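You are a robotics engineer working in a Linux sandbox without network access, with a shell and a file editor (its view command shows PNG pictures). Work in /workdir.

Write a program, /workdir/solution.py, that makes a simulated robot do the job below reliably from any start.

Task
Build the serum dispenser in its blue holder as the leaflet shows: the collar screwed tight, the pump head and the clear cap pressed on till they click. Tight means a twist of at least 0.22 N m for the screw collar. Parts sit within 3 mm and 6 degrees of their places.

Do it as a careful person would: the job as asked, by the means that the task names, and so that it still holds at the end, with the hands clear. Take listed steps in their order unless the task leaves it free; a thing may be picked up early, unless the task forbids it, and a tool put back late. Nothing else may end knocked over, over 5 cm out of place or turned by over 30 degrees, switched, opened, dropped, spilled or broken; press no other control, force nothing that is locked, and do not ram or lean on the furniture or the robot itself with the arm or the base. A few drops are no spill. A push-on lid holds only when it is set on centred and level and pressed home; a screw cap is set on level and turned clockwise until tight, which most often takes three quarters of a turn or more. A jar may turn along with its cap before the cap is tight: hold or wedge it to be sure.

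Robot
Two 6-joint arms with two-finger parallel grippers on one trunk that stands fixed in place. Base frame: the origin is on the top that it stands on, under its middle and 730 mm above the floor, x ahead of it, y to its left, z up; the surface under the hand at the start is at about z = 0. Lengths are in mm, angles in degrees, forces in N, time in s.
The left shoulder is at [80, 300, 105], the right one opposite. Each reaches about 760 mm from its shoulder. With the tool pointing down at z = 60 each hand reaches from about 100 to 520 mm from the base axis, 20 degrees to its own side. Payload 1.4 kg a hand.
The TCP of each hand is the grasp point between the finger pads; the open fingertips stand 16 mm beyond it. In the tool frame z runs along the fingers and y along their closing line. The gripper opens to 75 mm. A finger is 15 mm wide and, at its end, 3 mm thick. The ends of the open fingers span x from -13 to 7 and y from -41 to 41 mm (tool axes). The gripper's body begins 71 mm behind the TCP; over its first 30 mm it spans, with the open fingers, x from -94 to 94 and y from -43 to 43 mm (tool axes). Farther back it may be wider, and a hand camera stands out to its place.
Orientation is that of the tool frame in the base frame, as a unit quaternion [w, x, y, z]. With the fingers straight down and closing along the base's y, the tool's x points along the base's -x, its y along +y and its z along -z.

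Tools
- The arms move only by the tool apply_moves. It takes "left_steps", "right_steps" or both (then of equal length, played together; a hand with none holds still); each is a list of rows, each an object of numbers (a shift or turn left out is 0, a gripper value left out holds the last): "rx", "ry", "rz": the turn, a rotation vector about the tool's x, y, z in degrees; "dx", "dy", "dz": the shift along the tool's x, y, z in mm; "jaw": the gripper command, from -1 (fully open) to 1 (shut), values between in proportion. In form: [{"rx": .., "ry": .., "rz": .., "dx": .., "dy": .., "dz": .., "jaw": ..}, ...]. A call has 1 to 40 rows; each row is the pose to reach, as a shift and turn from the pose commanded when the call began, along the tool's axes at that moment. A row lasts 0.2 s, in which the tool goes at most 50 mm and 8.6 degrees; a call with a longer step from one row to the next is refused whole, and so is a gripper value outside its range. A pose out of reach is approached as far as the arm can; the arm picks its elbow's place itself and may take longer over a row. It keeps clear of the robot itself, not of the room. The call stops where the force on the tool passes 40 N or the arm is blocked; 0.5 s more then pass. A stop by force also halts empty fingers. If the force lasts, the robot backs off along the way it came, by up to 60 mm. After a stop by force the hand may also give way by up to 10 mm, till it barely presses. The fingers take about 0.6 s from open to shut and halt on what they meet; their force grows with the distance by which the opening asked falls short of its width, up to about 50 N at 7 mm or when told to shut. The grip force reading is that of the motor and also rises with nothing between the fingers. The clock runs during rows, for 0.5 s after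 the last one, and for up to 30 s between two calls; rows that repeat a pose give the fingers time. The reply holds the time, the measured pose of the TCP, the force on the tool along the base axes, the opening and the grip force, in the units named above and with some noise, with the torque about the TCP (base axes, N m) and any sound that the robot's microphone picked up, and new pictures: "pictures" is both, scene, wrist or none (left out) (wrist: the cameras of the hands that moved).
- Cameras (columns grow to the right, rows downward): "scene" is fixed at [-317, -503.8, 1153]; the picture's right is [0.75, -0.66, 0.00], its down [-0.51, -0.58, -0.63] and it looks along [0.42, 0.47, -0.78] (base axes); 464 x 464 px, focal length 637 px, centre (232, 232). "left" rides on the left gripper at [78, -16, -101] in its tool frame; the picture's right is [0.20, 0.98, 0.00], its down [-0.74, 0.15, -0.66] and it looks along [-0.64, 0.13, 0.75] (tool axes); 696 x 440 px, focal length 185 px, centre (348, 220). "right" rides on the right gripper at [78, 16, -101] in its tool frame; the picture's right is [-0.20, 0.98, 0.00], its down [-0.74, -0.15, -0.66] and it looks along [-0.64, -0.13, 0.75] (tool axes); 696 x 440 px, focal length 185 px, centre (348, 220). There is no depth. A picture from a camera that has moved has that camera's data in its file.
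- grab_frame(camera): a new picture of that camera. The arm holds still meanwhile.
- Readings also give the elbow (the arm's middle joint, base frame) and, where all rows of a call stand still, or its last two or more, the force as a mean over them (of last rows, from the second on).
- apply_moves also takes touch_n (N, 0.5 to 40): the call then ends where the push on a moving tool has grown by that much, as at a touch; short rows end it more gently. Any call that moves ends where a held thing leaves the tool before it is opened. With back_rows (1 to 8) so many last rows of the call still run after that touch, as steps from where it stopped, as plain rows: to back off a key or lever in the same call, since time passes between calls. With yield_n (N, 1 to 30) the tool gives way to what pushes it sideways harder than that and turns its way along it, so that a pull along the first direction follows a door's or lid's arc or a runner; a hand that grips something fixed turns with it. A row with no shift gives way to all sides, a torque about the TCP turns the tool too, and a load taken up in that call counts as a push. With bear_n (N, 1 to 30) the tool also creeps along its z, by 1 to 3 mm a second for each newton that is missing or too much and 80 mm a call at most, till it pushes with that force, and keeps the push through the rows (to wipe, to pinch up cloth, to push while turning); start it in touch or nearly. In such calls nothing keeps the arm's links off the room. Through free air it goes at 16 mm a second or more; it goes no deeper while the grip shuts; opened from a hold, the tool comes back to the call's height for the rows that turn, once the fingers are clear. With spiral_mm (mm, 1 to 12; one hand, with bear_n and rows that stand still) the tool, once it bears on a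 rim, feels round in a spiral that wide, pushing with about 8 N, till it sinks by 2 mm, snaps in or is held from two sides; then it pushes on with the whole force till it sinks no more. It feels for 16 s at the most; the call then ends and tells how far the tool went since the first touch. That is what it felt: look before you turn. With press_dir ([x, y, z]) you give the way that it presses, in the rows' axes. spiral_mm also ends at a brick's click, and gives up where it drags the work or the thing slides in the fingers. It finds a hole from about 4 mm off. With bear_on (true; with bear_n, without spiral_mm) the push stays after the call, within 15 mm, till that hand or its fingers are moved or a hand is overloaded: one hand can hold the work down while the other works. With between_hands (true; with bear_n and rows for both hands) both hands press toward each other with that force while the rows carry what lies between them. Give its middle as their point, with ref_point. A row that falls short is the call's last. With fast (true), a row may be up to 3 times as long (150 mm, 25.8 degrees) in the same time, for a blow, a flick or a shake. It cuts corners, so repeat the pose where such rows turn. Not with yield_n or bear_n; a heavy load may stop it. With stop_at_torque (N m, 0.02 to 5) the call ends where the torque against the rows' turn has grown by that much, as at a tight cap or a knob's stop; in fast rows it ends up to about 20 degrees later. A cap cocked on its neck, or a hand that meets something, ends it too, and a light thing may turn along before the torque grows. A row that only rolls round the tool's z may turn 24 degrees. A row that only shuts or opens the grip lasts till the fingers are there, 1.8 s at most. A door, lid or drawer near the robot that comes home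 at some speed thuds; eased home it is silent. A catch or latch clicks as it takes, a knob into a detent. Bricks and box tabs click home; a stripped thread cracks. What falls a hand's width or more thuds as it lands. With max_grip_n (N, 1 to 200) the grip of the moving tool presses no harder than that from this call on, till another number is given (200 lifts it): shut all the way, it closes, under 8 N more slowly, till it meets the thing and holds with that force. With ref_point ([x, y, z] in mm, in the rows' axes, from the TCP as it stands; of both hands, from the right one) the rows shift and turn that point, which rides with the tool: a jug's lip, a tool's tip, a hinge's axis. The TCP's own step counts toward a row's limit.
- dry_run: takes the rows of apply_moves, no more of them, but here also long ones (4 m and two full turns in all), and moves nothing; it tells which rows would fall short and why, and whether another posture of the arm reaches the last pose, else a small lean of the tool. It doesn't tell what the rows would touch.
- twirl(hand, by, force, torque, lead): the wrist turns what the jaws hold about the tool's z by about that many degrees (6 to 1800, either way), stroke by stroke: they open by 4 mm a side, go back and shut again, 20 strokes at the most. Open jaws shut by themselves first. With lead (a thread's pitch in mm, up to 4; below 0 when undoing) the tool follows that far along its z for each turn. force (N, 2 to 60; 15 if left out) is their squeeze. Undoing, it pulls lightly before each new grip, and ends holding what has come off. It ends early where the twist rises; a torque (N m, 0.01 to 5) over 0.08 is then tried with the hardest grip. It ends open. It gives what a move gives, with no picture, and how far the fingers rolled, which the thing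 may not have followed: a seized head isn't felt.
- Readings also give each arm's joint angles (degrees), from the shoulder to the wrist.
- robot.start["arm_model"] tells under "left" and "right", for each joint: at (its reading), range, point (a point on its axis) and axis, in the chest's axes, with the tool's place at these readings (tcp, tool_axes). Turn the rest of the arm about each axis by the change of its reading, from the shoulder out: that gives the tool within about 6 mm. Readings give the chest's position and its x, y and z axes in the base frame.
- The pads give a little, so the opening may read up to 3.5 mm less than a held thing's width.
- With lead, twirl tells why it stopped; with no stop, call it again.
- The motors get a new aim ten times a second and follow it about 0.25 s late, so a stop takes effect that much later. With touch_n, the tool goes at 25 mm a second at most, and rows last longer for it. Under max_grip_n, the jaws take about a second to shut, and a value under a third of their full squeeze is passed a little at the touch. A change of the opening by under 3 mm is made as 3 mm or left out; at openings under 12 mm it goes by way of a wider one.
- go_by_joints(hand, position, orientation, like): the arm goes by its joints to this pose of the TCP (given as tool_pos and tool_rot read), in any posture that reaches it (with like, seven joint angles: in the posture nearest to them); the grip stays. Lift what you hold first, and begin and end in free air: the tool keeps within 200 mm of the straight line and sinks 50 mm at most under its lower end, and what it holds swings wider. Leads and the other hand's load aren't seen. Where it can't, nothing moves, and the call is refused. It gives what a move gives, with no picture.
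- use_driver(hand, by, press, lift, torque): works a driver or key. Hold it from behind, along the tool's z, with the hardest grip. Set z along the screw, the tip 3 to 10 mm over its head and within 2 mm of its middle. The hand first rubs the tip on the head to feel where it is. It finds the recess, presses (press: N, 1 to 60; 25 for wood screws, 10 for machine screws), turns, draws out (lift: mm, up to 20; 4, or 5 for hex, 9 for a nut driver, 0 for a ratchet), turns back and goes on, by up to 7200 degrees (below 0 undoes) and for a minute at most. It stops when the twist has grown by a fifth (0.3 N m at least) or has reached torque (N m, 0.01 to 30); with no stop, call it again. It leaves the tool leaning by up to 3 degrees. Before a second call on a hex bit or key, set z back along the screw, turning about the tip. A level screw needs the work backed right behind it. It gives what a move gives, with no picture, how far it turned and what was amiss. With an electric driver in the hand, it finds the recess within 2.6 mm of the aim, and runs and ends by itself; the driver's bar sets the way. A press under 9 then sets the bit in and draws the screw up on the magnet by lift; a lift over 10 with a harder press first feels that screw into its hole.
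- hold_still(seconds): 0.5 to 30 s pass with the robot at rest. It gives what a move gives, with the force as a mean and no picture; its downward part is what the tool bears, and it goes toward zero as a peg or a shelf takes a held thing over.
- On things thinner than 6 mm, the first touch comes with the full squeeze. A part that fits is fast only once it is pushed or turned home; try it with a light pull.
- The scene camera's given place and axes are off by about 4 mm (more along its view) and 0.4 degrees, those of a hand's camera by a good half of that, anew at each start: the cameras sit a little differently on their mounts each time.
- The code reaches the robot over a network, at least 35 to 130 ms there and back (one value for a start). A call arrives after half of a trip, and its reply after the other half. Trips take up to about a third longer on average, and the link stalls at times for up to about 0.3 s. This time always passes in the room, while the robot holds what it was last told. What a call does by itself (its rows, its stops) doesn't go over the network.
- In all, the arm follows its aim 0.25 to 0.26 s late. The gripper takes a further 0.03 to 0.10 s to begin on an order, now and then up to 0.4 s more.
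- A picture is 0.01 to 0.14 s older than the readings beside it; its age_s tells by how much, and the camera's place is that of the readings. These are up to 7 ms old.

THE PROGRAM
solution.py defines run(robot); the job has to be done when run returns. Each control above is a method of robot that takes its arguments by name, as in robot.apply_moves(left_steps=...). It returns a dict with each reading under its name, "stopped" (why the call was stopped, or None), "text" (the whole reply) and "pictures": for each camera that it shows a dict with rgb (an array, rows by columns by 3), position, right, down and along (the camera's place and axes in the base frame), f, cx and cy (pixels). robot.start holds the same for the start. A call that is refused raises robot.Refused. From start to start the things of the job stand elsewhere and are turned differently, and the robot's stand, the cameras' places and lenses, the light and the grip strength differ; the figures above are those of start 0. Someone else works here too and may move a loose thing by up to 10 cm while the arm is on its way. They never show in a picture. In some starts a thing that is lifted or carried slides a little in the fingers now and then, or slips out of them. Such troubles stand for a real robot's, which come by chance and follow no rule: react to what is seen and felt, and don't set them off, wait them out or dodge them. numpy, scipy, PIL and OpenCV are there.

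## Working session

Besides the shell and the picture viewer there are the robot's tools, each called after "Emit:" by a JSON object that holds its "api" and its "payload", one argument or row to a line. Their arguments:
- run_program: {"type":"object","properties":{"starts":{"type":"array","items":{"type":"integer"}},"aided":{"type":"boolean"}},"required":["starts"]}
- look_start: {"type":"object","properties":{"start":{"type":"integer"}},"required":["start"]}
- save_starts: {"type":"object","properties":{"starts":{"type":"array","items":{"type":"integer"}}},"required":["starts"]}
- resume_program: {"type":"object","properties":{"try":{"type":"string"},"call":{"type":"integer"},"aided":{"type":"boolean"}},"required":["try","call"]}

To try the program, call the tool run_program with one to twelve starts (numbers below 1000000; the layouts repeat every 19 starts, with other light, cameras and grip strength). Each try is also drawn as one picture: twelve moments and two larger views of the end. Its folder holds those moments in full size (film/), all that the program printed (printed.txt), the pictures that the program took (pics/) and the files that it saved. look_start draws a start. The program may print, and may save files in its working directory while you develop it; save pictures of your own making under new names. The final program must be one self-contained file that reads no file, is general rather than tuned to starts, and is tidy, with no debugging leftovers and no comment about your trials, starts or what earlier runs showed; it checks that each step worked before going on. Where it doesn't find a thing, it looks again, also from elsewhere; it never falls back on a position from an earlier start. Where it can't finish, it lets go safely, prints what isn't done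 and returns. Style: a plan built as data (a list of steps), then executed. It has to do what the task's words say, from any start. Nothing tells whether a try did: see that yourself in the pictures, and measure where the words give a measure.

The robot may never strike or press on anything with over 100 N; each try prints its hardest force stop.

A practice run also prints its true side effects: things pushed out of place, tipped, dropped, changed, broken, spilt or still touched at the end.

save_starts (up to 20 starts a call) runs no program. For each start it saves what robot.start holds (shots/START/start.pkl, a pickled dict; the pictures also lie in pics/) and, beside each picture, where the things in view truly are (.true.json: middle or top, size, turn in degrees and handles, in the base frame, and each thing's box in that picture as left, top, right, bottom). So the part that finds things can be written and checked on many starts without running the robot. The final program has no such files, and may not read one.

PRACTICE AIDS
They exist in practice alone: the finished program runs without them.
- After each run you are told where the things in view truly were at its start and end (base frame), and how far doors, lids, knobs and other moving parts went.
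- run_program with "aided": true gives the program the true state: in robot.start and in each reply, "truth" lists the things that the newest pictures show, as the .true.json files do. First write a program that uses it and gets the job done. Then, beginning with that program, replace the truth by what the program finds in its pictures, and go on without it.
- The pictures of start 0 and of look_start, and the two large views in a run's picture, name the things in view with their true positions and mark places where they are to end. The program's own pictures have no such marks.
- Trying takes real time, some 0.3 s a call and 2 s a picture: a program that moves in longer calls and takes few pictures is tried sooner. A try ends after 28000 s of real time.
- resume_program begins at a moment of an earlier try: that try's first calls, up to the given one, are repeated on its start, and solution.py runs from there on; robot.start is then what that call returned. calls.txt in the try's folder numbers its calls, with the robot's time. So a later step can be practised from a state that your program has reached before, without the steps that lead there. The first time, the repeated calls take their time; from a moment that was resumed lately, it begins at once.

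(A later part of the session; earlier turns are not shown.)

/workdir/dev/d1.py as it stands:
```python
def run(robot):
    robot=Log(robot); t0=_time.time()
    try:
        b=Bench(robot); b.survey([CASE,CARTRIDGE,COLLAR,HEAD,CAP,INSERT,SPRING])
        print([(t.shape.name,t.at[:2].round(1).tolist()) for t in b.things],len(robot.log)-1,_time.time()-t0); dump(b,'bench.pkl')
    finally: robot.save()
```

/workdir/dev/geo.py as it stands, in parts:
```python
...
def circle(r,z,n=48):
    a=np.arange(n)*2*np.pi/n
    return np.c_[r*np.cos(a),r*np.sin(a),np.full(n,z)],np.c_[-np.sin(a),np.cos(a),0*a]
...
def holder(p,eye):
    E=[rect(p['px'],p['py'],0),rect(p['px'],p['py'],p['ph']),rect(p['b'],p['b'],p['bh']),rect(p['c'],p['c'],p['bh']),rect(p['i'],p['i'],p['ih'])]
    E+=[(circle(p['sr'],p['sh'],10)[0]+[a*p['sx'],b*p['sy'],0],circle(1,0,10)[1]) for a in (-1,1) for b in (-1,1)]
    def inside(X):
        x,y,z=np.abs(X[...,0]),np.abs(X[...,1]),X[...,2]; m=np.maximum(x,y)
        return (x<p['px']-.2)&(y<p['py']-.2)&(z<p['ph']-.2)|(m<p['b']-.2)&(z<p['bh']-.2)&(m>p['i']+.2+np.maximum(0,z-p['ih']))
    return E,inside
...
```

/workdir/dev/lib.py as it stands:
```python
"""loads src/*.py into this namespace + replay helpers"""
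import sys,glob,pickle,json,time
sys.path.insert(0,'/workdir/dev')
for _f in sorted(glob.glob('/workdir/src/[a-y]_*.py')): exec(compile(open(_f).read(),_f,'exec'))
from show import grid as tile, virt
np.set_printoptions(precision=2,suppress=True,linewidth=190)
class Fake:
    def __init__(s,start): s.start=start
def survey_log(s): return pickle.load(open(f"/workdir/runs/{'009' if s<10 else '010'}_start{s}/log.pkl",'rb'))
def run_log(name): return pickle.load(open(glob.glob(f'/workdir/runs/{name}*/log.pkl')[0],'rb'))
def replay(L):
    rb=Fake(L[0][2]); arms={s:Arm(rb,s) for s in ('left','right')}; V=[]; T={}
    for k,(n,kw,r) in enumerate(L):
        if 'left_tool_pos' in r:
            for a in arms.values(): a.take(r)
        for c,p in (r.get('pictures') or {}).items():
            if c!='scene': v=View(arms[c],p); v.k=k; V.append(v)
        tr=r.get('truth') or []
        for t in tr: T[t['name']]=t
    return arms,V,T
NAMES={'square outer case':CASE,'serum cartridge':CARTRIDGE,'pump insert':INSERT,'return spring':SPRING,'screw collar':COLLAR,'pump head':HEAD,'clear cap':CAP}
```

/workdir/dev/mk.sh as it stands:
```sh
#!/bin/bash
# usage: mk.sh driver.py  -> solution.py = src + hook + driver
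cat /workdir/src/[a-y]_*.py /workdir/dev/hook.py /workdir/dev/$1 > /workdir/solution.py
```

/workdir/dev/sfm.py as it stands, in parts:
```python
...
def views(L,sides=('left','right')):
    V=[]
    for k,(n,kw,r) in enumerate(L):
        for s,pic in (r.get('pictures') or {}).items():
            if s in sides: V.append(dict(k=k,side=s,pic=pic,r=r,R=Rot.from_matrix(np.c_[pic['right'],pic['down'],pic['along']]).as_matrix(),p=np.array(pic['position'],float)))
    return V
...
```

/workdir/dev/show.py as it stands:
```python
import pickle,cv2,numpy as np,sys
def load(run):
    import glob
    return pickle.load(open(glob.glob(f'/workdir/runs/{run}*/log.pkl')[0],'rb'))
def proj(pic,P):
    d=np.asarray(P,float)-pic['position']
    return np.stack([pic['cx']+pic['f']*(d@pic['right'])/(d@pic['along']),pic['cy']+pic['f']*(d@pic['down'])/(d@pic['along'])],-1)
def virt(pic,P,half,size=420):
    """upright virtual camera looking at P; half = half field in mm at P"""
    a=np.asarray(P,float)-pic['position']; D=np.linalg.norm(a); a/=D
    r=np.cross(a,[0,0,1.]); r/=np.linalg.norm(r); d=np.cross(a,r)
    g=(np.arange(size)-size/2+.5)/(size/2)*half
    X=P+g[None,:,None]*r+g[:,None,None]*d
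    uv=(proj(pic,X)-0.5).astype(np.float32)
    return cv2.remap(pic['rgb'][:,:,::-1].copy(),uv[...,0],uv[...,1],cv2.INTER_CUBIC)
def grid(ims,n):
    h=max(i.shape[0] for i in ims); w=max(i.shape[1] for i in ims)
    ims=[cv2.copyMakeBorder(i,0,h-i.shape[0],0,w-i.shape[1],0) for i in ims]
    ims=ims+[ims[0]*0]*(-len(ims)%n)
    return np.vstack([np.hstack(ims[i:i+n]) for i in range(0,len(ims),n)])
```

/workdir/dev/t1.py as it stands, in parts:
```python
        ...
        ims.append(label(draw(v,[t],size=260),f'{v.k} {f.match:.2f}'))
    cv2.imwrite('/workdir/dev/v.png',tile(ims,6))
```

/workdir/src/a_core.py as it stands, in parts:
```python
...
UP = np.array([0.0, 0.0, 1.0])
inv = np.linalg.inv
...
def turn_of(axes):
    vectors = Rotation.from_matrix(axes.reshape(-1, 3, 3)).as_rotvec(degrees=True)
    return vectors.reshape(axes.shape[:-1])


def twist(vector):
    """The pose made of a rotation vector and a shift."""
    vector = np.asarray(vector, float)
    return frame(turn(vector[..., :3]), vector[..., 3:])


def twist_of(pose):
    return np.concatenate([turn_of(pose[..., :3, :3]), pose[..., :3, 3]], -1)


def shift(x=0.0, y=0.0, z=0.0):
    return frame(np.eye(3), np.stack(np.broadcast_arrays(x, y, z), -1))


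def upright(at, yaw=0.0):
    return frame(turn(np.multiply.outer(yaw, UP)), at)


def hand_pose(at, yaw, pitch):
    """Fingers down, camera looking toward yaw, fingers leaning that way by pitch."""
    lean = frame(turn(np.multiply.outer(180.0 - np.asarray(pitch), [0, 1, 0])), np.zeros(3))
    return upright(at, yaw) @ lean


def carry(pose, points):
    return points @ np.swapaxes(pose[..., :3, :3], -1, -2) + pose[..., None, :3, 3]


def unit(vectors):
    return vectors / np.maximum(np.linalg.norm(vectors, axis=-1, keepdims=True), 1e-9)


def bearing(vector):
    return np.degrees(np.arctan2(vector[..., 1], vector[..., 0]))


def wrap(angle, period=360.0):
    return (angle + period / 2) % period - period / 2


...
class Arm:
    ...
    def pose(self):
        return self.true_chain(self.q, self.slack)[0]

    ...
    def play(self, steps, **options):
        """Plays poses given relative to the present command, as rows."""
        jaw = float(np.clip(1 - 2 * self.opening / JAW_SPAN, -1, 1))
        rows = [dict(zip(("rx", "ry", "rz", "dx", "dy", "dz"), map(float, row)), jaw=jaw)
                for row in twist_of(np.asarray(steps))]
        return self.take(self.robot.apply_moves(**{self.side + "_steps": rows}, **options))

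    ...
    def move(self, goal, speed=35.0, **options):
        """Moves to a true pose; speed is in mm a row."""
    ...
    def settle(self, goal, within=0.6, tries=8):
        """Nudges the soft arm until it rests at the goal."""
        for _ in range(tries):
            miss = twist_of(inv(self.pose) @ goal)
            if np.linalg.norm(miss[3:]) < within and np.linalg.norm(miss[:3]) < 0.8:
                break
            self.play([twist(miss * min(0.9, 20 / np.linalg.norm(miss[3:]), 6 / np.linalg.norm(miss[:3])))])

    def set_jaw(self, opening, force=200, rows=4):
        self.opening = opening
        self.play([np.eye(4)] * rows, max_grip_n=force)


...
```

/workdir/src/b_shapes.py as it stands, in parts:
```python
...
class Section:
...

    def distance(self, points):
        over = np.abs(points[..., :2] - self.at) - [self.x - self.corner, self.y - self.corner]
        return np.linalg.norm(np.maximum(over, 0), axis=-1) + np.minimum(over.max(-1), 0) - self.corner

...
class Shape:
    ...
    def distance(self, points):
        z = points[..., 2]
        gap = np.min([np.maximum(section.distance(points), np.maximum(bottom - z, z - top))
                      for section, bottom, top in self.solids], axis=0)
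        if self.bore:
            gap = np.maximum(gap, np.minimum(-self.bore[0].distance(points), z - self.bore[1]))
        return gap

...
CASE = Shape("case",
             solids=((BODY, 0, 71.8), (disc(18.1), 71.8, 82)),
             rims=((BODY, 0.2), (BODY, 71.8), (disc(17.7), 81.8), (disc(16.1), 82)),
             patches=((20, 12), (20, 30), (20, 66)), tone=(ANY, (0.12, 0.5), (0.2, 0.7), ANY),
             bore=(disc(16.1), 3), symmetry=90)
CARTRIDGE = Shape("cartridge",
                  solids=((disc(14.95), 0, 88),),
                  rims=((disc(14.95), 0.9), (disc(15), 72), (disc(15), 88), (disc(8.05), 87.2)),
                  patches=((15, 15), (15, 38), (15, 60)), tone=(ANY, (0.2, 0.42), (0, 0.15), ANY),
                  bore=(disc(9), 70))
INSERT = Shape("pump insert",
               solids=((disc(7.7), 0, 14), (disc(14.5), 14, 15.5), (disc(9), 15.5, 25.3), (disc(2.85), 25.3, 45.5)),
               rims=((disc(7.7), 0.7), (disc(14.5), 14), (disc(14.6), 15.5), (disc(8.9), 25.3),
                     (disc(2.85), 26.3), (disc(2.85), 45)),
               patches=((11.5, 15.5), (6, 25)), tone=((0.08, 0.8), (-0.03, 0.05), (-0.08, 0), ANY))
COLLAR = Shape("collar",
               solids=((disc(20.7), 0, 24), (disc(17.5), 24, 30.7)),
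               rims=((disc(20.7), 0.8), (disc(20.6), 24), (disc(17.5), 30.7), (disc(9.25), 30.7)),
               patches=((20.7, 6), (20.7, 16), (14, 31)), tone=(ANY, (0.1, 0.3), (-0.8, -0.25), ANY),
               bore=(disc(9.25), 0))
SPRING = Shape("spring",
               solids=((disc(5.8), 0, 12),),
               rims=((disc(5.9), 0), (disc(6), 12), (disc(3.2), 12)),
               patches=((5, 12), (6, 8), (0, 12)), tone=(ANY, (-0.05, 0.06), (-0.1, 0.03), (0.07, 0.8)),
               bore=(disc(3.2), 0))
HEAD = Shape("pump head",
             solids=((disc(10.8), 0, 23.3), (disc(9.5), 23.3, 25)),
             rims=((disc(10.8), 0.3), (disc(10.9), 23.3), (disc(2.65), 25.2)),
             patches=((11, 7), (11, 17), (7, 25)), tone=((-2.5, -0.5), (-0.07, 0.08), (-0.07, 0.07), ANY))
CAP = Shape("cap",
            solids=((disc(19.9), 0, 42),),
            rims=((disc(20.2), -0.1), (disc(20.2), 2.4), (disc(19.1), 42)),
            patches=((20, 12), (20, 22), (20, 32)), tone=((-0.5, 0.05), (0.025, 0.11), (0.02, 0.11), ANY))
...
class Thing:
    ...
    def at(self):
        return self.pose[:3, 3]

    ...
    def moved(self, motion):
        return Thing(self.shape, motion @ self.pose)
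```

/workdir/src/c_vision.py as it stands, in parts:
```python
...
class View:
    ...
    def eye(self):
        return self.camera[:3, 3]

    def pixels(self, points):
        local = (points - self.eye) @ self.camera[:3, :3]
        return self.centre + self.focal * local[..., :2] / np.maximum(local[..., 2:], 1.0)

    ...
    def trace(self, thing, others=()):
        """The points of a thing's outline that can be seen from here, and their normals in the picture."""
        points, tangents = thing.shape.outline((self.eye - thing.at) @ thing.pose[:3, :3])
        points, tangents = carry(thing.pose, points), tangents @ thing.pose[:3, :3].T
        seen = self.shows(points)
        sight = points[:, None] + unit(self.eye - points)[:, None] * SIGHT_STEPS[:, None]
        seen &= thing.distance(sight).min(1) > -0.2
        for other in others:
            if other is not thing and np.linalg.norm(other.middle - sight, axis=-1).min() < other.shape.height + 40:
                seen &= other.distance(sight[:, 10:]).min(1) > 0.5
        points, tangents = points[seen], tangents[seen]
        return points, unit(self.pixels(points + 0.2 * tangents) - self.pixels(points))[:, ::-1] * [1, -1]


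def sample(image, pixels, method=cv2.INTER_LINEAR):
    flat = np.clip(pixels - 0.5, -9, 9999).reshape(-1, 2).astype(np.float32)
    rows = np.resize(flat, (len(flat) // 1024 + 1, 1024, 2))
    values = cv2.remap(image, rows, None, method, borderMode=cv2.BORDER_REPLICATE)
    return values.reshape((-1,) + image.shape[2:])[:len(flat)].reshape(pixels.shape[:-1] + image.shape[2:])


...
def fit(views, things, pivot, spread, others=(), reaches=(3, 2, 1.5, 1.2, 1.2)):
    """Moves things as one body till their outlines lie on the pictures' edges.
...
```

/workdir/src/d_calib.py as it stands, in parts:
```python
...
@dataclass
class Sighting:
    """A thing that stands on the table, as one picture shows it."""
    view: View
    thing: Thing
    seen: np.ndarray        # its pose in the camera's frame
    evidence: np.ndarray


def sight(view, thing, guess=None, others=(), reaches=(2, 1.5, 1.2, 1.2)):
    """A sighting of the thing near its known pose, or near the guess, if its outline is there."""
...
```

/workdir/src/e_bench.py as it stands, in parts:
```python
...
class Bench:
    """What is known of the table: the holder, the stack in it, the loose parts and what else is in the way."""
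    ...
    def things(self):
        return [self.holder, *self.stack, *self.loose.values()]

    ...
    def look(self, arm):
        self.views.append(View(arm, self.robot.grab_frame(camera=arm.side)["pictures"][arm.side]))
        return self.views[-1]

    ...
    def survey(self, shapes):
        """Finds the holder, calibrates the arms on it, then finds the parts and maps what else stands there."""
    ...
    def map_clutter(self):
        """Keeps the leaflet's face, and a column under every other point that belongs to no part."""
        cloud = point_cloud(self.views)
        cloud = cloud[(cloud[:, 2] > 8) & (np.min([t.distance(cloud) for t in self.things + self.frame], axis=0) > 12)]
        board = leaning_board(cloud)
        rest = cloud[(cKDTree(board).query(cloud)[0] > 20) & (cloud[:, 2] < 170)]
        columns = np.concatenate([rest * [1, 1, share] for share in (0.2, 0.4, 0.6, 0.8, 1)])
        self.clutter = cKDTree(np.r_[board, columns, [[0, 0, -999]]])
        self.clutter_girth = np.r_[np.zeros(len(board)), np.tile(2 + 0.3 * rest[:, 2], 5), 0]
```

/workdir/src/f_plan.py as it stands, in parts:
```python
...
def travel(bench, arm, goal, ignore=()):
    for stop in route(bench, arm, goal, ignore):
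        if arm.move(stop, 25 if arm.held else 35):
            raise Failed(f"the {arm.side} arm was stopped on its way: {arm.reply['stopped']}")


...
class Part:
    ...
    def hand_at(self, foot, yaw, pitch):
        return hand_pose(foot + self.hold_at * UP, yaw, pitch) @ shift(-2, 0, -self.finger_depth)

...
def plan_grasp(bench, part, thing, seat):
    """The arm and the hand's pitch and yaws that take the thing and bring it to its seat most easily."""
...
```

Emit:
{"api": "run_program", "payload": {
  "starts": [0,1]
}}

```text
start 0: the program crashed; ended at 33 s after 20 calls; force stops 0; side effects: none; picture: runs/011_start0/film.png
truly, at the start (base frame, mm): square outer case middle [242.0, 213.0, 41.0], turned -89.0 degrees; serum cartridge middle [118.0, 113.0, 44.0], turned 7.0 degrees; pump insert middle [361.0, 222.0, 23.0], turned 62.0 degrees; return spring middle [393.0, 171.0, 6.0], turned -150.0 degrees; screw collar middle [144.0, -23.0, 15.0], turned -16.0 degrees; pump head middle [175.0, 184.0, 13.0], turned 78.0 degrees; clear cap middle [277.0, -43.0, 21.0], turned 34.0 degrees; yellow hose plug middle [289.0, -185.0, 7.0], turned 180.0 degrees; black hose plug middle [243.0, -185.0, 7.0], turned 180.0 degrees; white hose plug middle [197.0, -185.0, 7.0], turned 180.0 degrees; pump stand middle [230.0, 290.0, 7.0], turned -90.0 degrees; red hose plug middle [151.0, -185.0, 7.0], turned 180.0 degrees; serum dispenser leaflet middle [523.0, 107.0, 133.0], turned -89.0 degrees; hose chart middle [547.0, -550.0, 114.0], turned -90.0 degrees
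truly, at the end (base frame, mm): square outer case middle [242.0, 213.0, 41.0], turned -89.0 degrees; serum cartridge middle [118.0, 113.0, 44.0], turned 7.0 degrees; pump insert middle [361.0, 222.0, 23.0], turned 62.0 degrees; return spring middle [393.0, 171.0, 6.0], turned -150.0 degrees; screw collar middle [144.0, -23.0, 15.0], turned -16.0 degrees; pump head middle [175.0, 184.0, 13.0], turned 78.0 degrees; clear cap middle [277.0, -43.0, 21.0], turned 34.0 degrees; pump stand middle [230.0, 290.0, 7.0], turned -90.0 degrees; black hose plug middle [243.0, -185.0, 7.0], turned 180.0 degrees; yellow hose plug middle [289.0, -185.0, 7.0], turned 180.0 degrees; hose chart middle [547.0, -550.0, 114.0], turned -90.0 degrees; serum dispenser leaflet middle [523.0, 107.0, 133.0], turned -89.0 degrees
Traceback (most recent call last):
  File "solution.py", line 1030, in run
    b=Bench(robot); b.survey([CASE,CARTRIDGE,COLLAR,HEAD,CAP,INSERT,SPRING])
                    ~~~~~~~~^^^^^^^^^^^^^^^^^^^^^^^^^^^^^^^^^^^^^^^^^^^^^^^^
  File "solution.py", line 835, in survey
    self.find_holder()
    ~~~~~~~~~~~~~~~~^^
  File "solution.py", line 793, in find_holder
    seen = [self.spot_holder(view, spots_round(view.eye, 480, 6), np.arange(-90, 90, 6.0))
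            ~~~~~~~~~~~~~~~~^^^^^^^^^^^^^^^^^^^^^^^^^^^^^^^^^^^^^^^^^^^^^^^^^^^^^^^^^^^^^^
  File "solution.py", line 785, in spot_holder
    sighting = sight(view, self.holder, guess, reaches=(5, 4, 3, 2, 1.5, 1.2, 1.2))
  File "solution.py", line 677, in sight
    spread = [2, 2, 2 if thing.shape.symmetry else 0, 4, 4, 4]
                         ^^^^^^^^^^^
AttributeError: 'NoneType' object has no attribute 'shape'

start 1: the program crashed; ended at 34 s after 20 calls; force stops 0; side effects: none; picture: runs/011_start1/film.png
truly, at the start (base frame, mm): square outer case middle [388.0, 78.0, 41.0], turned 54.0 degrees; serum cartridge middle [410.0, -61.0, 44.0], turned 174.0 degrees; pump insert middle [114.0, 127.0, 23.0], turned -38.0 degrees; return spring middle [430.0, 8.0, 6.0], turned -123.0 degrees; screw collar middle [138.0, 22.0, 15.0], turned 52.0 degrees; pump head middle [206.0, 18.0, 13.0], turned 125.0 degrees; clear cap middle [156.0, -62.0, 21.0], turned -29.0 degrees; yellow hose plug middle [339.0, -285.0, 7.0], turned 180.0 degrees; black hose plug middle [293.0, -285.0, 7.0], turned 180.0 degrees; pump stand middle [280.0, 190.0, 7.0], turned -90.0 degrees; white hose plug middle [247.0, -285.0, 7.0], turned 180.0 degrees; red hose plug middle [201.0, -285.0, 7.0], turned 180.0 degrees; serum dispenser leaflet middle [572.0, -19.0, 133.0], turned -92.0 degrees
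truly, at the end (base frame, mm): square outer case middle [388.0, 78.0, 41.0], turned 54.0 degrees; serum cartridge middle [410.0, -61.0, 44.0], turned 174.0 degrees; pump insert middle [114.0, 127.0, 23.0], turned -38.0 degrees; return spring middle [430.0, 8.0, 6.0], turned -123.0 degrees; screw collar middle [138.0, 22.0, 15.0], turned 52.0 degrees; pump head middle [206.0, 18.0, 13.0], turned 125.0 degrees; clear cap middle [156.0, -62.0, 21.0], turned -29.0 degrees; white hose plug middle [247.0, -285.0, 7.0], turned 180.0 degrees; red hose plug middle [201.0, -285.0, 7.0], turned 180.0 degrees; black hose plug middle [293.0, -285.0, 7.0], turned 180.0 degrees; yellow hose plug middle [339.0, -285.0, 7.0], turned 180.0 degrees; pump stand middle [280.0, 190.0, 7.0], turned -90.0 degrees; hose chart middle [597.0, -650.0, 114.0], turned -90.0 degrees
Traceback (most recent call last):
  File "solution.py", line 1030, in run
    b=Bench(robot); b.survey([CASE,CARTRIDGE,COLLAR,HEAD,CAP,INSERT,SPRING])
                    ~~~~~~~~^^^^^^^^^^^^^^^^^^^^^^^^^^^^^^^^^^^^^^^^^^^^^^^^
  File "solution.py", line 835, in survey
    self.find_holder()
    ~~~~~~~~~~~~~~~~^^
  File "solution.py", line 793, in find_holder
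    seen = [self.spot_holder(view, spots_round(view.eye, 480, 6), np.arange(-90, 90, 6.0))
            ~~~~~~~~~~~~~~~~^^^^^^^^^^^^^^^^^^^^^^^^^^^^^^^^^^^^^^^^^^^^^^^^^^^^^^^^^^^^^^
  File "solution.py", line 785, in spot_holder
    sighting = sight(view, self.holder, guess, reaches=(5, 4, 3, 2, 1.5, 1.2, 1.2))
  File "solution.py", line 677, in sight
    spread = [2, 2, 2 if thing.shape.symmetry else 0, 4, 4, 4]
                         ^^^^^^^^^^^
AttributeError: 'NoneType' object has no attribute 'shape'
```

```bash
cd /workdir; python3 - <<'E'
p='src/b_shapes.py'; s=open(p).read()
s=s.replace("""    def distance(self, points):
        z = points[..., 2]""","""    def distance(self, points, hollow=False):
        z = points[..., 2]""").replace("        if self.bore:\n","        if hollow and self.bore:\n")
s=s.replace("""    def distance(self, points):
        return self.shape.distance((points - self.at) @ self.pose[:3, :3])""","""    def distance(self, points, hollow=False):
        return self.shape.distance((points - self.at) @ self.pose[:3, :3], hollow)""")
open(p,'w').write(s)
p='src/c_vision.py'; s=open(p).read()
s=s.replace("thing.distance(sight).min(1) > -0.2","thing.distance(sight, hollow=True).min(1) > -0.2").replace("other.distance(sight[:, 10:]).min(1) > 0.5","other.distance(sight[:, 4:], hollow=True).min(1) > 0.2")
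open(p,'w').write(s)
p='src/e_bench.py'; s=open(p).read()
s=s.replace("        columns = np","        rest = rest[cKDTree(rest).query_ball_point(rest, 35, return_length=True) >= 6]\n        columns = np")
open(p,'w').write(s)
E
dev/mk.sh d1.py
```

```text
(no output)
```

Emit:
{"api": "run_program", "payload": {
  "starts": [0],
  "aided": true
}}

```text
start 0: the program crashed; ended at 101 s after 48 calls; force stops 0; side effects: none; picture: runs/012_start0/film.png
truly, at the start (base frame, mm): square outer case middle [242.0, 213.0, 41.0], turned -89.0 degrees; serum cartridge middle [118.0, 113.0, 44.0], turned 7.0 degrees; pump insert middle [361.0, 222.0, 23.0], turned 62.0 degrees; return spring middle [393.0, 171.0, 6.0], turned -150.0 degrees; screw collar middle [144.0, -23.0, 15.0], turned -16.0 degrees; pump head middle [175.0, 184.0, 13.0], turned 78.0 degrees; clear cap middle [277.0, -43.0, 21.0], turned 34.0 degrees; yellow hose plug middle [289.0, -185.0, 7.0], turned 180.0 degrees; black hose plug middle [243.0, -185.0, 7.0], turned 180.0 degrees; white hose plug middle [197.0, -185.0, 7.0], turned 180.0 degrees; pump stand middle [230.0, 290.0, 7.0], turned -90.0 degrees; red hose plug middle [151.0, -185.0, 7.0], turned 180.0 degrees; serum dispenser leaflet middle [523.0, 107.0, 133.0], turned -89.0 degrees; hose chart middle [547.0, -550.0, 114.0], turned -90.0 degrees
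truly, at the end (base frame, mm): square outer case middle [242.0, 213.0, 41.0], turned -89.0 degrees; serum cartridge middle [118.0, 113.0, 44.0], turned 7.0 degrees; pump insert middle [361.0, 222.0, 23.0], turned 62.0 degrees; return spring middle [393.0, 171.0, 6.0], turned -150.0 degrees; screw collar middle [144.0, -23.0, 15.0], turned -16.0 degrees; pump head middle [175.0, 184.0, 13.0], turned 78.0 degrees; clear cap middle [277.0, -43.0, 21.0], turned 34.0 degrees; pump stand middle [230.0, 290.0, 7.0], turned -90.0 degrees; yellow hose plug middle [289.0, -185.0, 7.0], turned 180.0 degrees; hose chart middle [547.0, -550.0, 114.0], turned -90.0 degrees; serum dispenser leaflet middle [523.0, 107.0, 133.0], turned -89.0 degrees
[('holder', [245.7, 105.5]), ('case', [235.1, 218.9]), ('cartridge', [112.9, 115.8]), ('collar', [142.1, -20.2]), ('pump head', [168.4, 187.9]), ('cap', [276.1, -36.8]), ('pump insert', [353.8, 230.3]), ('spring', [386.9, 179.9])] 48 123.39404225349426
Traceback (most recent call last):
  File "solution.py", line 1042, in run
    print([(t.shape.name,t.at[:2].round(1).tolist()) for t in b.things],len(robot.log)-1,_time.time()-t0); dump(b,'bench.pkl')
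                                                                                                           ~~~~^^^^^^^^^^^^^^^
  File "solution.py", line 1035, in dump
    _P(open(name,'wb')).dump(b)
    ~~~~~~~~~~~~~~~~~~~~~~~~^^^
_pickle.PicklingError: Can't pickle <class '<run_path>.Bench'>: import of module '<run_path>' failed
```

```bash
cd /workdir; cat > dev/hook.py <<'E'

import pickle,glob,json,copy,time as _time
class Log:
    def __init__(s,robot,base=0):
        s._r=robot; s.start=robot.start; s.Refused=robot.Refused; s.log=[('start',{},robot.start)]; s.base=base
    def __getattr__(s,n):
        f=getattr(s._r,n)
        def g(**kw):
            r=f(**kw); s.log.append((n,kw,r)); return r
        return g
    @property
    def n(s): return s.base+len(s.log)-1
    def save(s): pickle.dump(s.log,open('log.pkl','wb'))
np.set_printoptions(precision=2,suppress=True,linewidth=170)
_CL=('Bench','Arm','View','Thing','Sighting','Part','Job','Fit','Hand')
class _P(pickle.Pickler):
    def persistent_id(s,o):
        if type(o).__name__ in ('Log','Tape','Fake'): return ('robot',)
        if isinstance(o,Shape): return ('shape',o.name)
        if isinstance(o,type) and o.__name__ in _CL: return ('cls',o.__name__)
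        if isinstance(o,np.ndarray) and o.shape[:2] in((440,696),(464,464)) and id(o) not in s.keep: return ('none',)
class _U(pickle.Unpickler):
    def find_class(s,m,n):
        return globals()[n] if n in _CL else super().find_class(m,n)
    def persistent_load(s,p):
        if p[0]=='none': return None
        if p[0]=='cls': return globals()[p[1]]
        return s.robot if p[0]=='robot' else next(v for v in globals().values() if isinstance(v,Shape) and v.name==p[1])
def dump(b,name):
    with open(name,'wb') as f:
        p=_P(f); p.keep={id(v.rgb) for v in getattr(b,'bench',b).views[-2:]}; p.dump(b)
def undump(name,robot):
    u=_U(open(name,'rb')); u.robot=robot; b=u.load()
    for v in getattr(b,'bench',b).views: v.__dict__.pop('tones',None); v.__dict__.pop('hidden',None)
    return b
class Tape:
    """plays logged replies back"""
    def __init__(s,L): s.L=L; s.k=0; s.start=L[0][2]
    def __getattr__(s,n):
        def g(**kw):
            s.k+=1; assert s.L[s.k][0]==n,(s.k,n,s.L[s.k][0]); return s.L[s.k][2]
        return g
def draw(v,things,c=None,half=None,size=300,others=(),text=''):
    C=things[0].middle if c is None else np.asarray(c,float); half=half or max(things[0].shape.height*.7,things[0].shape.radius*1.2)+6
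    a=C-v.eye; D=np.linalg.norm(a); a=a/D; r=unit(np.cross(a,UP)); d=np.cross(a,r); g=(np.arange(size)-size/2+.5)/(size/2)*half
    im=sample(np.ascontiguousarray(v.rgb[:,:,::-1]),v.pixels(C+g[None,:,None]*r+g[:,None,None]*d),cv2.INTER_CUBIC).copy()
    for t,col in zip(things,[(0,255,0),(0,255,255),(255,255,0),(255,0,255)]*3):
        P=v.trace(t,list(things)+list(others))[0]-v.eye; uv=np.c_[P@r,P@d]/(P@a)[:,None]*D/half*size/2+size/2-.5
        for u in uv: cv2.circle(im,(int(u[0]*16),int(u[1]*16)),13,col,-1,cv2.LINE_AA,4)
    cv2.putText(im,text,(3,14),0,.45,(0,0,0),3); cv2.putText(im,text,(3,14),0,.45,(0,255,255),1)
    return im
def sheet(ims,n,name):
    ims=ims+[ims[0]*0]*(-len(ims)%n); cv2.imwrite(name,np.vstack([np.hstack(ims[i:i+n]) for i in range(0,len(ims),n)]))
E
cd dev; python3 - <<'E'
from lib import *
exec(open('hook.py').read())
b=Bench(Tape(run_log('012'))); b.survey([CASE,CARTRIDGE,COLLAR,HEAD,CAP,INSERT,SPRING]); dump(b,'ck_012_48.pkl')
E
ls -la ck_012_48.pkl; cat > d2.py <<'E'
IM=[]
def st(arm,goal,tag):
    r=arm.reply; m=arm.pose[:3,3]-goal[:3,3]
    print(f'{robot_.n:3d} {tag:8s} z{arm.pose[2,3]:6.1f} off',m,'rot',turn_of(arm.pose[:3,:3]@goal[:3,:3].T),'F',arm.force,'w',arm.width,r[arm.side+'_grasp_force'],r['stopped'] or '',r.get('sound') or r.get('sounds') or '')
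def lower(arm,goal,step,log=True):
    start=arm.pose; n=int(np.ceil(abs(start[2,3]-goal[2,3])/step))
    for k in range(n-1,-1,-1):
        aim=shift(z=(start[2,3]-goal[2,3])*k/n)@goal; m=twist_of(inv(arm.pose)@aim)
        arm.play([twist(m/2),twist(m)])
        if log: st(arm,aim,'lower')
        if arm.reply['stopped'] or abs(arm.pose[2,3]-aim[2,3])>step+1.5: return False
    return True
def held_fit(b,arm,v,spread=(0.3,2,1,1.5,0.5,1.0)):
    th=Thing(arm.held,v.tool@arm.grip); f=fit([v],[th],v.tool@shift(2,0,8),spread,b.things); g=inv(v.tool)@f.motion@th.pose
    print('    held',twist_of(g@inv(arm.grip)),round(f.match,2),f.count); arm.grip=g; return th.moved(f.motion)
def pick(b,part):
    sh=part.shape; th=b.loose[sh]; base=[t for t in b.things if t.shape is part.base][0]; seat=Thing(sh,base.pose@shift(z=part.seated_at))
    arm,pitch,take,put=plan_grasp(b,part,th,seat); print('==',sh.name,arm.side,pitch,take,put)
    arm.opening=part.opening; U=shift(z=part.hover)@part.hand_at(th.at,take,pitch); travel(b,arm,U); st(arm,U,'hover'); arm.settle(U); st(arm,U,'settle')
    v=b.look(arm); f=fit([v],[th],th.pose,[0,0,2 if sh.symmetry else 0,2,2,0],b.things); print('    see',twist_of(inv(th.pose)@f.motion@th.pose),round(f.match,2),f.count); th.pose=f.motion@th.pose; IM.append(draw(v,[th],half=60,text='hover'))
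    G=part.hand_at(th.at,take,pitch); lower(arm,G,10,False); arm.settle(G); st(arm,G,'at')
    arm.set_jaw(0,part.squeeze,7); st(arm,G,'shut'); del b.loose[sh]
    v=b.look(arm); f=fit([v],[th],th.pose,[0,0,3 if sh.symmetry else 0,2,2,0],b.things); print('    see',twist_of(inv(th.pose)@f.motion@th.pose),round(f.match,2),f.count); th.pose=f.motion@th.pose
    arm.held=sh; arm.grip=inv(v.tool)@th.pose; print('    axis in tool',carry(arm.grip,np.array([[0,0,part.hold_at]]))[0]); IM.append(draw(v,[th],half=60,text='shut'))
    arm.move(shift(z=20)@arm.pose,10); v=b.look(arm); IM.append(draw(v,[held_fit(b,arm,v)],half=60,text='lift'))
    return arm,pitch,put,seat
def align(b,part,arm,pitch,put,seat,gap=6):
    sh=part.shape; up=part.enters_at-part.seated_at
    def goal(h):
        yaw=put+bearing((inv(hand_pose(np.zeros(3),0,pitch))@np.eye(4))[:3,0])*0+bearing((hand_pose(np.zeros(3),0,pitch)@arm.grip)[:3,0])
        if sh.symmetry: yaw=yaw+wrap(bearing(seat.pose[:3,0])-yaw,sh.symmetry)
        return upright(seat.at+h*UP,yaw)@inv(arm.grip)
    travel(b,arm,goal(up+12)); st(arm,goal(up+12),'over')
    for i in range(2):
        arm.settle(goal(up+gap),0.4); st(arm,goal(up+gap),'settle'); v=b.look(arm); th=held_fit(b,arm,v)
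        for t in [b.holder]+b.stack[-2:]:
            f=fit([v],[t],t.pose,[0,0,0,1,1,0],b.things+[th]); print('    base',t.shape.name,(f.motion@t.pose)[:2,3]-t.at[:2],round(f.match,2),f.count)
    IM.append(draw(v,[th,b.holder]+b.stack,c=th.at,half=60,text='aligned'))
    arm.settle(goal(up+gap),0.4)
    return goal
def inspect(b,arm,sh,seat,text='after'):
    v=b.look(arm); t=seat
    best=max((fit([v],[t.moved(shift(z=dz))],t.pose,[1,1,2 if sh.symmetry else 0,.3,.3,3],[x for x in b.things if x is not t]),dz) if 0 else (lambda f:(f.match,dz,f))(fit([v],[t.moved(shift(z=dz))],shift(z=dz)@t.pose,[.5,.5,2 if sh.symmetry else 0,.3,.3,3],[x for x in b.things if x is not t])) for dz in (-6,-3,0,3,6))
    t=t.moved(best[2].motion@shift(z=best[1])); print('    seated',twist_of(inv(b.holder.pose)@t.pose),round(best[0],2),best[2].count); IM.append(draw(v,[t,b.holder]+b.stack,c=t.at+UP*sh.height*.8,half=60,text=text)); return t
def put_in(b,part,arm,pitch,put,seat,step=5):
    goal=align(b,part,arm,pitch,put,seat); G=goal(part.released_at-part.seated_at); ok=lower(arm,G,step)
    arm.held=None; arm.set_jaw(part.opening); st(arm,G,'open'); arm.move(shift(z=part.hover)@arm.pose,10); st(arm,G,'up')
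    t=inspect(b,arm,part.shape,seat); b.stack.append(t)
def begin(robot,name,n):
    global robot_
    robot_=robot=Log(robot,n); b=undump(name,robot); b.views=b.views[-2:]; return robot,b
def end(robot,b):
    robot.save()
    if IM: sheet(IM,5,'/workdir/dev/v.png')
E
cat d2.py > d3.py; cat >> d3.py <<'E'
def run(robot):
    robot,b=begin(robot,'/workdir/dev/ck_012_48.pkl',48)
    try:
        for sh in (CASE,CARTRIDGE):
            put_in(b,PARTS[sh],*pick(b,PARTS[sh]),step=5 if sh is CASE else 9); dump(b,f'ck_{robot.n}.pkl')
    finally: end(robot,b)
E
./mk.sh d3.py
```

```text
-rw-r--r-- 1 agent agent 2077832 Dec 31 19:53 ck_012_48.pkl
```

Emit:
{"api": "resume_program", "payload": {
  "try": "012_start0",
  "call": 48,
  "aided": true
}}

```text
start 0: the program ran to its end; ended at 206 s after 96 calls; force stops 0; side effects: none; picture: runs/013_start0/film.png
truly, at the start (base frame, mm): square outer case middle [242.0, 213.0, 41.0], turned -89.0 degrees; serum cartridge middle [118.0, 113.0, 44.0], turned 7.0 degrees; pump insert middle [361.0, 222.0, 23.0], turned 62.0 degrees; return spring middle [393.0, 171.0, 6.0], turned -150.0 degrees; screw collar middle [144.0, -23.0, 15.0], turned -16.0 degrees; pump head middle [175.0, 184.0, 13.0], turned 78.0 degrees; clear cap middle [277.0, -43.0, 21.0], turned 34.0 degrees; yellow hose plug middle [289.0, -185.0, 7.0], turned 180.0 degrees; black hose plug middle [243.0, -185.0, 7.0], turned 180.0 degrees; white hose plug middle [197.0, -185.0, 7.0], turned 180.0 degrees; pump stand middle [230.0, 290.0, 7.0], turned -90.0 degrees; red hose plug middle [151.0, -185.0, 7.0], turned 180.0 degrees; serum dispenser leaflet middle [523.0, 107.0, 133.0], turned -89.0 degrees; hose chart middle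 [547.0, -550.0, 114.0], turned -90.0 degrees
truly, at the end (base frame, mm): square outer case middle [250.0, 100.0, 51.0], turned 179.0 degrees; serum cartridge middle [250.0, 100.0, 64.0], turned 15.0 degrees; pump insert middle [361.0, 222.0, 23.0], turned 62.0 degrees; return spring middle [393.0, 171.0, 6.0], turned -150.0 degrees; screw collar middle [144.0, -23.0, 15.0], turned -16.0 degrees; pump head middle [175.0, 184.0, 13.0], turned 78.0 degrees; clear cap middle [277.0, -43.0, 21.0], turned 34.0 degrees; pump stand middle [230.0, 290.0, 7.0], turned -90.0 degrees; serum dispenser leaflet middle [523.0, 107.0, 133.0], turned -89.0 degrees; black hose plug middle [243.0, -185.0, 7.0], turned 180.0 degrees; yellow hose plug middle [289.0, -185.0, 7.0], turned 180.0 degrees; white hose plug middle [197.0, -185.0, 7.0], turned 180.0 degrees; red hose plug middle [151.0, -185.0, 7.0], turned 180.0 degrees; hose chart middle [547.0, -550.0, 114.0], turned -90.0 degrees
t [0.24 0.72 0.07] F [ 0.6 -1.6  0.2] w 57.6 0.0  
    seated [ 0.1  -0.38  1.18 -0.21  0.02 10.21] 0.67 153
== cartridge left 12.5 -53.9717812995801 -46.36030197489554
 94 hover    z 123.3 off [0.04 0.8  1.1 ] rot [0.2  0.04 0.23] F [0.1 0.7 1.4] w 47.6 0.2  
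 98 settle   z 122.6 off [-0.27 -0.28  0.35] rot [ 0.05 -0.02  0.11] F [ 1.2 -2.2  1.8] w 47.6 0.1  
    see [-0.   -0.   -0.    0.43 -0.3   0.  ] 0.89 123
107 at       z  92.1 off [-0.41  0.14 -0.15] rot [ 0.01  0.15 -0.04] F [ 0.  -2.3  0.5] w 47.6 0.1  
108 shut     z  92.2 off [-0.53 -0.55 -0.05] rot [0.05 0.23 0.2 ] F [-0.6 -0.3 -0.3] w 29.0 28.8  
    see [-0.   -0.   -0.   -0.55 -0.14  0.  ] 0.91 98
    axis in tool [1.75 0.72 7.63]
    held [ 0.   -0.1  -0.    0.14 -0.01 -0.14] 0.9 98
114 over     z 198.9 off [ 0.47 -1.65  2.93] rot [-0.12 -0.31 -0.11] F [0.6 0.2 0. ] w 29.0 28.3  
119 settle   z 189.8 off [ 0.21  0.24 -0.13] rot [ 0.19 -0.19  0.05] F [ 0.1  0.2 -1.7] w 29.0 29.2  
    held [ 0.08  0.19 -0.18 -0.02  0.08 -0.04] 0.92 98
    base holder [-0.02  0.16] 0.88 173
    base case [ 0.08 -0.11] 0.72 111
128 settle   z 190.2 off [-0.34  0.16  0.33] rot [-0.11 -0.19  0.  ] F [ 0.6 -1.2  1.2] w 29.0 28.7  
    held [ 0.03 -0.   -0.08 -0.02  0.05  0.08] 0.95 98
    base holder [-1.11 -1.01] 0.9 171
    base case [-0.5  -0.68] 0.43 111
133 lower    z 182.1 off [ 0.69 -0.65  0.98] rot [-0.08  0.32 -0.02] F [ 0.4 -2.2  1.4] w 29.0 29.0  
134 lower    z 180.2 off [-0.56  1.03  7.97] rot [-0.79 -0.5   0.02] F [ 0.5 -0.3  5.8] w 29.0 29.0  
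135 lower    z 173.2 off [-0.99  1.77  9.85] rot [-1.   -1.04  0.06] F [-2.6  3.5  8.4] w 29.0 28.6  
136 lower    z 158.4 off [ 0.89 -0.3   3.98] rot [-0.44 -0.26 -0.01] F [-1.3  0.9 13.5] w 29.0 28.8  
137 lower    z 144.7 off [ 0.97 -0.74 -0.88] rot [-0.06 -0.05  0.04] F [-0.2  0.1 12.6] w 29.0 28.8  
138 lower    z 137.3 off [ 0.68 -0.97  0.63] rot [ 0.19 -0.05  0.16] F [-0.6  1.  13. ] w 29.0 29.1  
139 lower    z 126.2 off [ 0.58 -0.67 -1.58] rot [ 0.19 -0.04  0.16] F [ 0.4  1.7 13.1] w 29.0 28.8  
140 lower    z 119.1 off [ 0.69 -0.5   0.19] rot [ 0.14 -0.13  0.16] F [-2.3  0.9 10.7] w 29.0 28.9  
141 lower    z 111.1 off [ 0.05 -0.84  1.16] rot [ 0.04 -0.11  0.15] F [-1.   1.1 13.3] w 29.0 29.0  
142 open     z 112.3 off [ 0.34 -0.12  2.37] rot [ 0.19 -0.3   0.26] F [ 0.5 -0.4  0.2] w 48.0 0.1  
143 up       z 119.2 off [-0.29 -1.3   9.19] rot [ 1.58  1.72 -0.28] F [-0.4  1.8 -0.5] w 48.0 0.1  
    seated [ 0.08 -0.32  1.18 -0.23  0.04 20.47] 0.88 84
```

```bash
cd /workdir; head -32 runs/013_start0/printed.txt
```

```text
== case left 0.0 2.232828502115403 -88.644301267553
 49 hover    z 117.7 off [-0.05  1.41  1.67] rot [ 0.04 -0.38  0.26] F [0.5 0.6 0.5] w 58.0 0.0  
 53 settle   z 116.0 off [-0.17 -0.16 -0.  ] rot [-0.19 -0.04 -0.22] F [-0.2 -0.8 -1.3] w 58.0 0.1  
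    see [ 0.    0.   -0.01 -0.14  0.03  0.  ] 0.78 170
 60 at       z  64.3 off [-0.16 -0.26  0.26] rot [-0.07 -0.17 -0.27] F [0.2 1.2 1.2] w 58.0 0.0  
 61 shut     z  63.0 off [-0.63 -0.65 -1.04] rot [-0.31 -0.06 -0.45] F [0.9 0.1 0.3] w 39.6 30.2  
    see [ 0.    0.    0.07  0.23 -0.1   0.  ] 0.84 106
    axis in tool [1.22 0.55 2.61]
    held [ 0.05  0.04  0.    0.4  -0.04 -0.5 ] 0.9 103
 67 over     z 114.9 off [-0.04 -0.65  2.82] rot [-0.23 -0.26 -0.09] F [ 0.4 -1.4 -0.2] w 39.6 30.4  
 75 settle   z 105.2 off [-0.34  1.66 -0.9 ] rot [-0.17  0.33 -0.01] F [-1.6  0.8 -1.9] w 39.6 30.5  
    held [ 0.09  0.14 -0.56  0.1  -0.04 -0.2 ] 0.85 103
    base holder [-0.03  0.26] 0.91 144
 79 settle   z 105.9 off [0.2  0.24 0.02] rot [-0.09 -0.15 -0.02] F [ 2.3 -1.7  0.5] w 39.6 30.1  
    held [ 0.07  0.02 -0.13 -0.03  0.    0.03] 0.86 103
    base holder [0.17 0.1 ] 0.89 147
 81 lower    z 101.3 off [ 0.   -0.93  0.12] rot [-0.15 -0.17 -0.06] F [ 1.4 -1.1  0.8] w 39.6 30.5  
 82 lower    z  98.0 off [-0.01 -0.91  1.53] rot [ 0.09  0.08 -0.16] F [ 1.  -1.9  1.2] w 39.6 30.5  
 83 lower    z  92.7 off [ 0.32 -0.09  0.97] rot [ 0.09 -0.25 -0.08] F [-0.3  0.1  1.2] w 39.6 30.6  
 84 lower    z  86.2 off [ 0.43 -0.07 -0.77] rot [ 0.09 -0.25 -0.07] F [ 0.7 -0.6  0.9] w 39.6 30.1  
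 85 lower    z  82.2 off [ 0.8  -0.4   0.02] rot [ 0.16 -0.   -0.15] F [ 0.7 -0.9  1.5] w 39.6 30.0  
 86 lower    z  77.7 off [ 0.48 -0.34  0.25] rot [ 0.09 -0.1  -0.06] F [ 0.8  0.1 -0.2] w 39.6 30.9  
 87 lower    z  73.5 off [ 0.08 -0.24  0.78] rot [-0.24  0.07  0.18] F [0.1 0.1 0.3] w 39.6 30.7  
 88 lower    z  72.4 off [ 0.22 -0.32  4.51] rot [-0.32 -0.01  0.16] F [0.6 0.1 5.4] w 39.6 30.8  
 89 open     z  67.8 off [-1.33  0.68 -0.09] rot [-0.    0.46  0.38] F [-0.2 -1.   1.1] w 57.6 0.1  
 90 up       z 116.5 off [-1.83  0.29 48.6 ] rot [0.24 0.72 0.07] F [ 0.6 -1.6  0.2] w 57.6 0.0  
    seated [ 0.1  -0.38  1.18 -0.21  0.02 10.21] 0.67 153
== cartridge left 12.5 -53.9717812995801 -46.36030197489554
 94 hover    z 123.3 off [0.04 0.8  1.1 ] rot [0.2  0.04 0.23] F [0.1 0.7 1.4] w 47.6 0.2  
 98 settle   z 122.6 off [-0.27 -0.28  0.35] rot [ 0.05 -0.02  0.11] F [ 1.2 -2.2  1.8] w 47.6 0.1  
    see [-0.   -0.   -0.    0.43 -0.3   0.  ] 0.89 123
107 at       z  92.1 off [-0.41  0.14 -0.15] rot [ 0.01  0.15 -0.04] F [ 0.  -2.3  0.5] w 47.6 0.1  
```

View /workdir/dev/v.png

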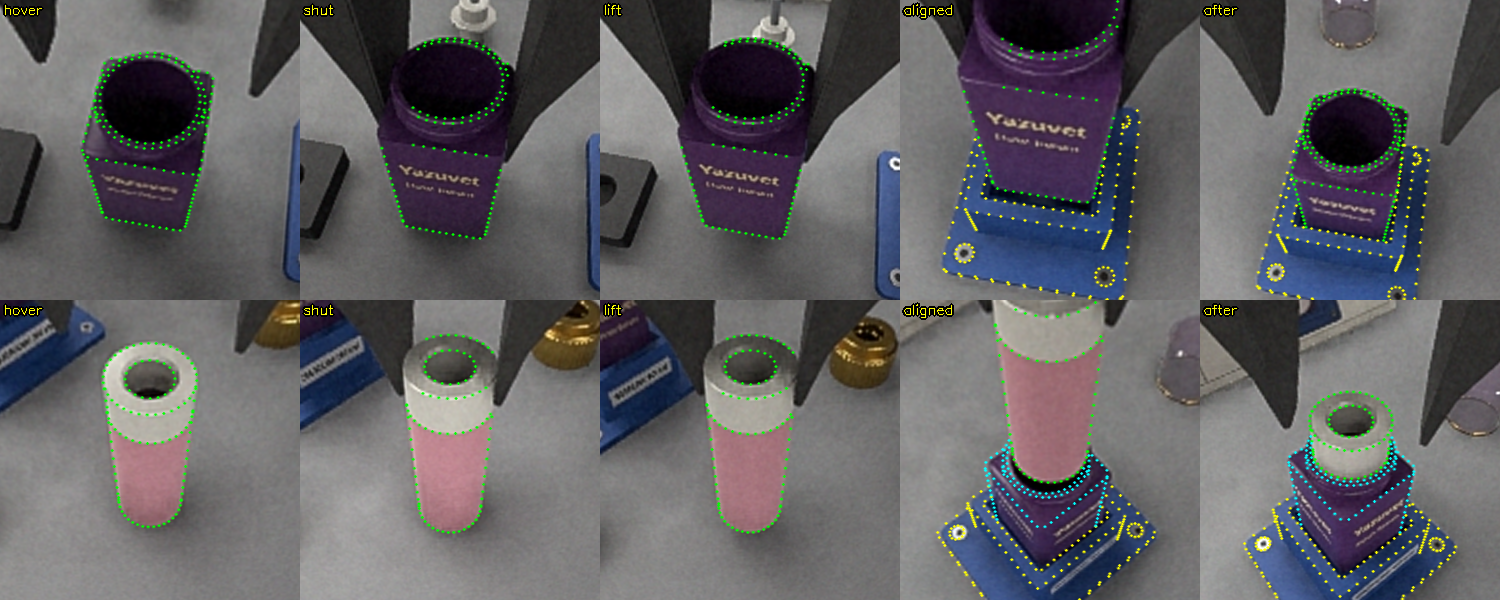

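```bash
cd /workdir/dev; cat d2.py > d3.py; cat >> d3.py <<'E'
def run(robot):
    robot,b=begin(robot,'/workdir/runs/013_start0/ck_144.pkl',144)
    try:
        arm=b.arms[0]; arm.move(shift(z=30)@arm.pose,10); R=[]
        def go(d,rows=1,**k):
            arm.play([twist(np.r_[0,0,0,d])]*rows,**k); R.append((np.array(d),rows,arm.read.copy(),arm.q.copy(),arm.force))
        for i in range(5): go([0,0,0.])
        for ax in range(3):
            for sg in (1,-1):
                for i in range(7): go(np.eye(3)[ax]*0.4*sg)
        for i in range(4): go([0,0,0.],5)
        for sg in (1,-1):
            for i in range(6): go(np.eye(3)[0]*0.4*sg,5)
        pickle.dump(R,open('R.pkl','wb'))
    finally: end(robot,b)
E
./mk.sh d3.py; ls ../runs/013_start0
```

```text
calls.txt
ck_144.pkl
ck_91.pkl
film
film.png
log.pkl
pics
printed.txt
solution.py
```

Emit:
{"api": "resume_program", "payload": {
  "try": "013_start0",
  "call": 144,
  "aided": true
}}

```text
start 0: the program ran to its end; ended at 271 s after 64 calls; force stops 0; side effects: none; picture: runs/014_start0/film.png
truly, at the start (base frame, mm): square outer case middle [242.0, 213.0, 41.0], turned -89.0 degrees; serum cartridge middle [118.0, 113.0, 44.0], turned 7.0 degrees; pump insert middle [361.0, 222.0, 23.0], turned 62.0 degrees; return spring middle [393.0, 171.0, 6.0], turned -150.0 degrees; screw collar middle [144.0, -23.0, 15.0], turned -16.0 degrees; pump head middle [175.0, 184.0, 13.0], turned 78.0 degrees; clear cap middle [277.0, -43.0, 21.0], turned 34.0 degrees; yellow hose plug middle [289.0, -185.0, 7.0], turned 180.0 degrees; black hose plug middle [243.0, -185.0, 7.0], turned 180.0 degrees; white hose plug middle [197.0, -185.0, 7.0], turned 180.0 degrees; pump stand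 middle [230.0, 290.0, 7.0], turned -90.0 degrees; red hose plug middle [151.0, -185.0, 7.0], turned 180.0 degrees; serum dispenser leaflet middle [523.0, 107.0, 133.0], turned -89.0 degrees; hose chart middle [547.0, -550.0, 114.0], turned -90.0 degrees
truly, at the end (base frame, mm): square outer case middle [250.0, 100.0, 51.0], turned 179.0 degrees; serum cartridge middle [250.0, 100.0, 64.0], turned 15.0 degrees; pump insert middle [361.0, 222.0, 23.0], turned 62.0 degrees; return spring middle [393.0, 171.0, 6.0], turned -150.0 degrees; screw collar middle [144.0, -23.0, 15.0], turned -16.0 degrees; pump head middle [175.0, 184.0, 13.0], turned 78.0 degrees; clear cap middle [277.0, -43.0, 21.0], turned 34.0 degrees; pump stand middle [230.0, 290.0, 7.0], turned -90.0 degrees; black hose plug middle [243.0, -185.0, 7.0], turned 180.0 degrees; yellow hose plug middle [289.0, -185.0, 7.0], turned 180.0 degrees; white hose plug middle [197.0, -185.0, 7.0], turned 180.0 degrees; serum dispenser leaflet middle [523.0, 107.0, 133.0], turned -89.0 degrees; red hose plug middle [151.0, -185.0, 7.0], turned 180.0 degrees; hose chart middle [547.0, -550.0, 114.0], turned -90.0 degrees
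```

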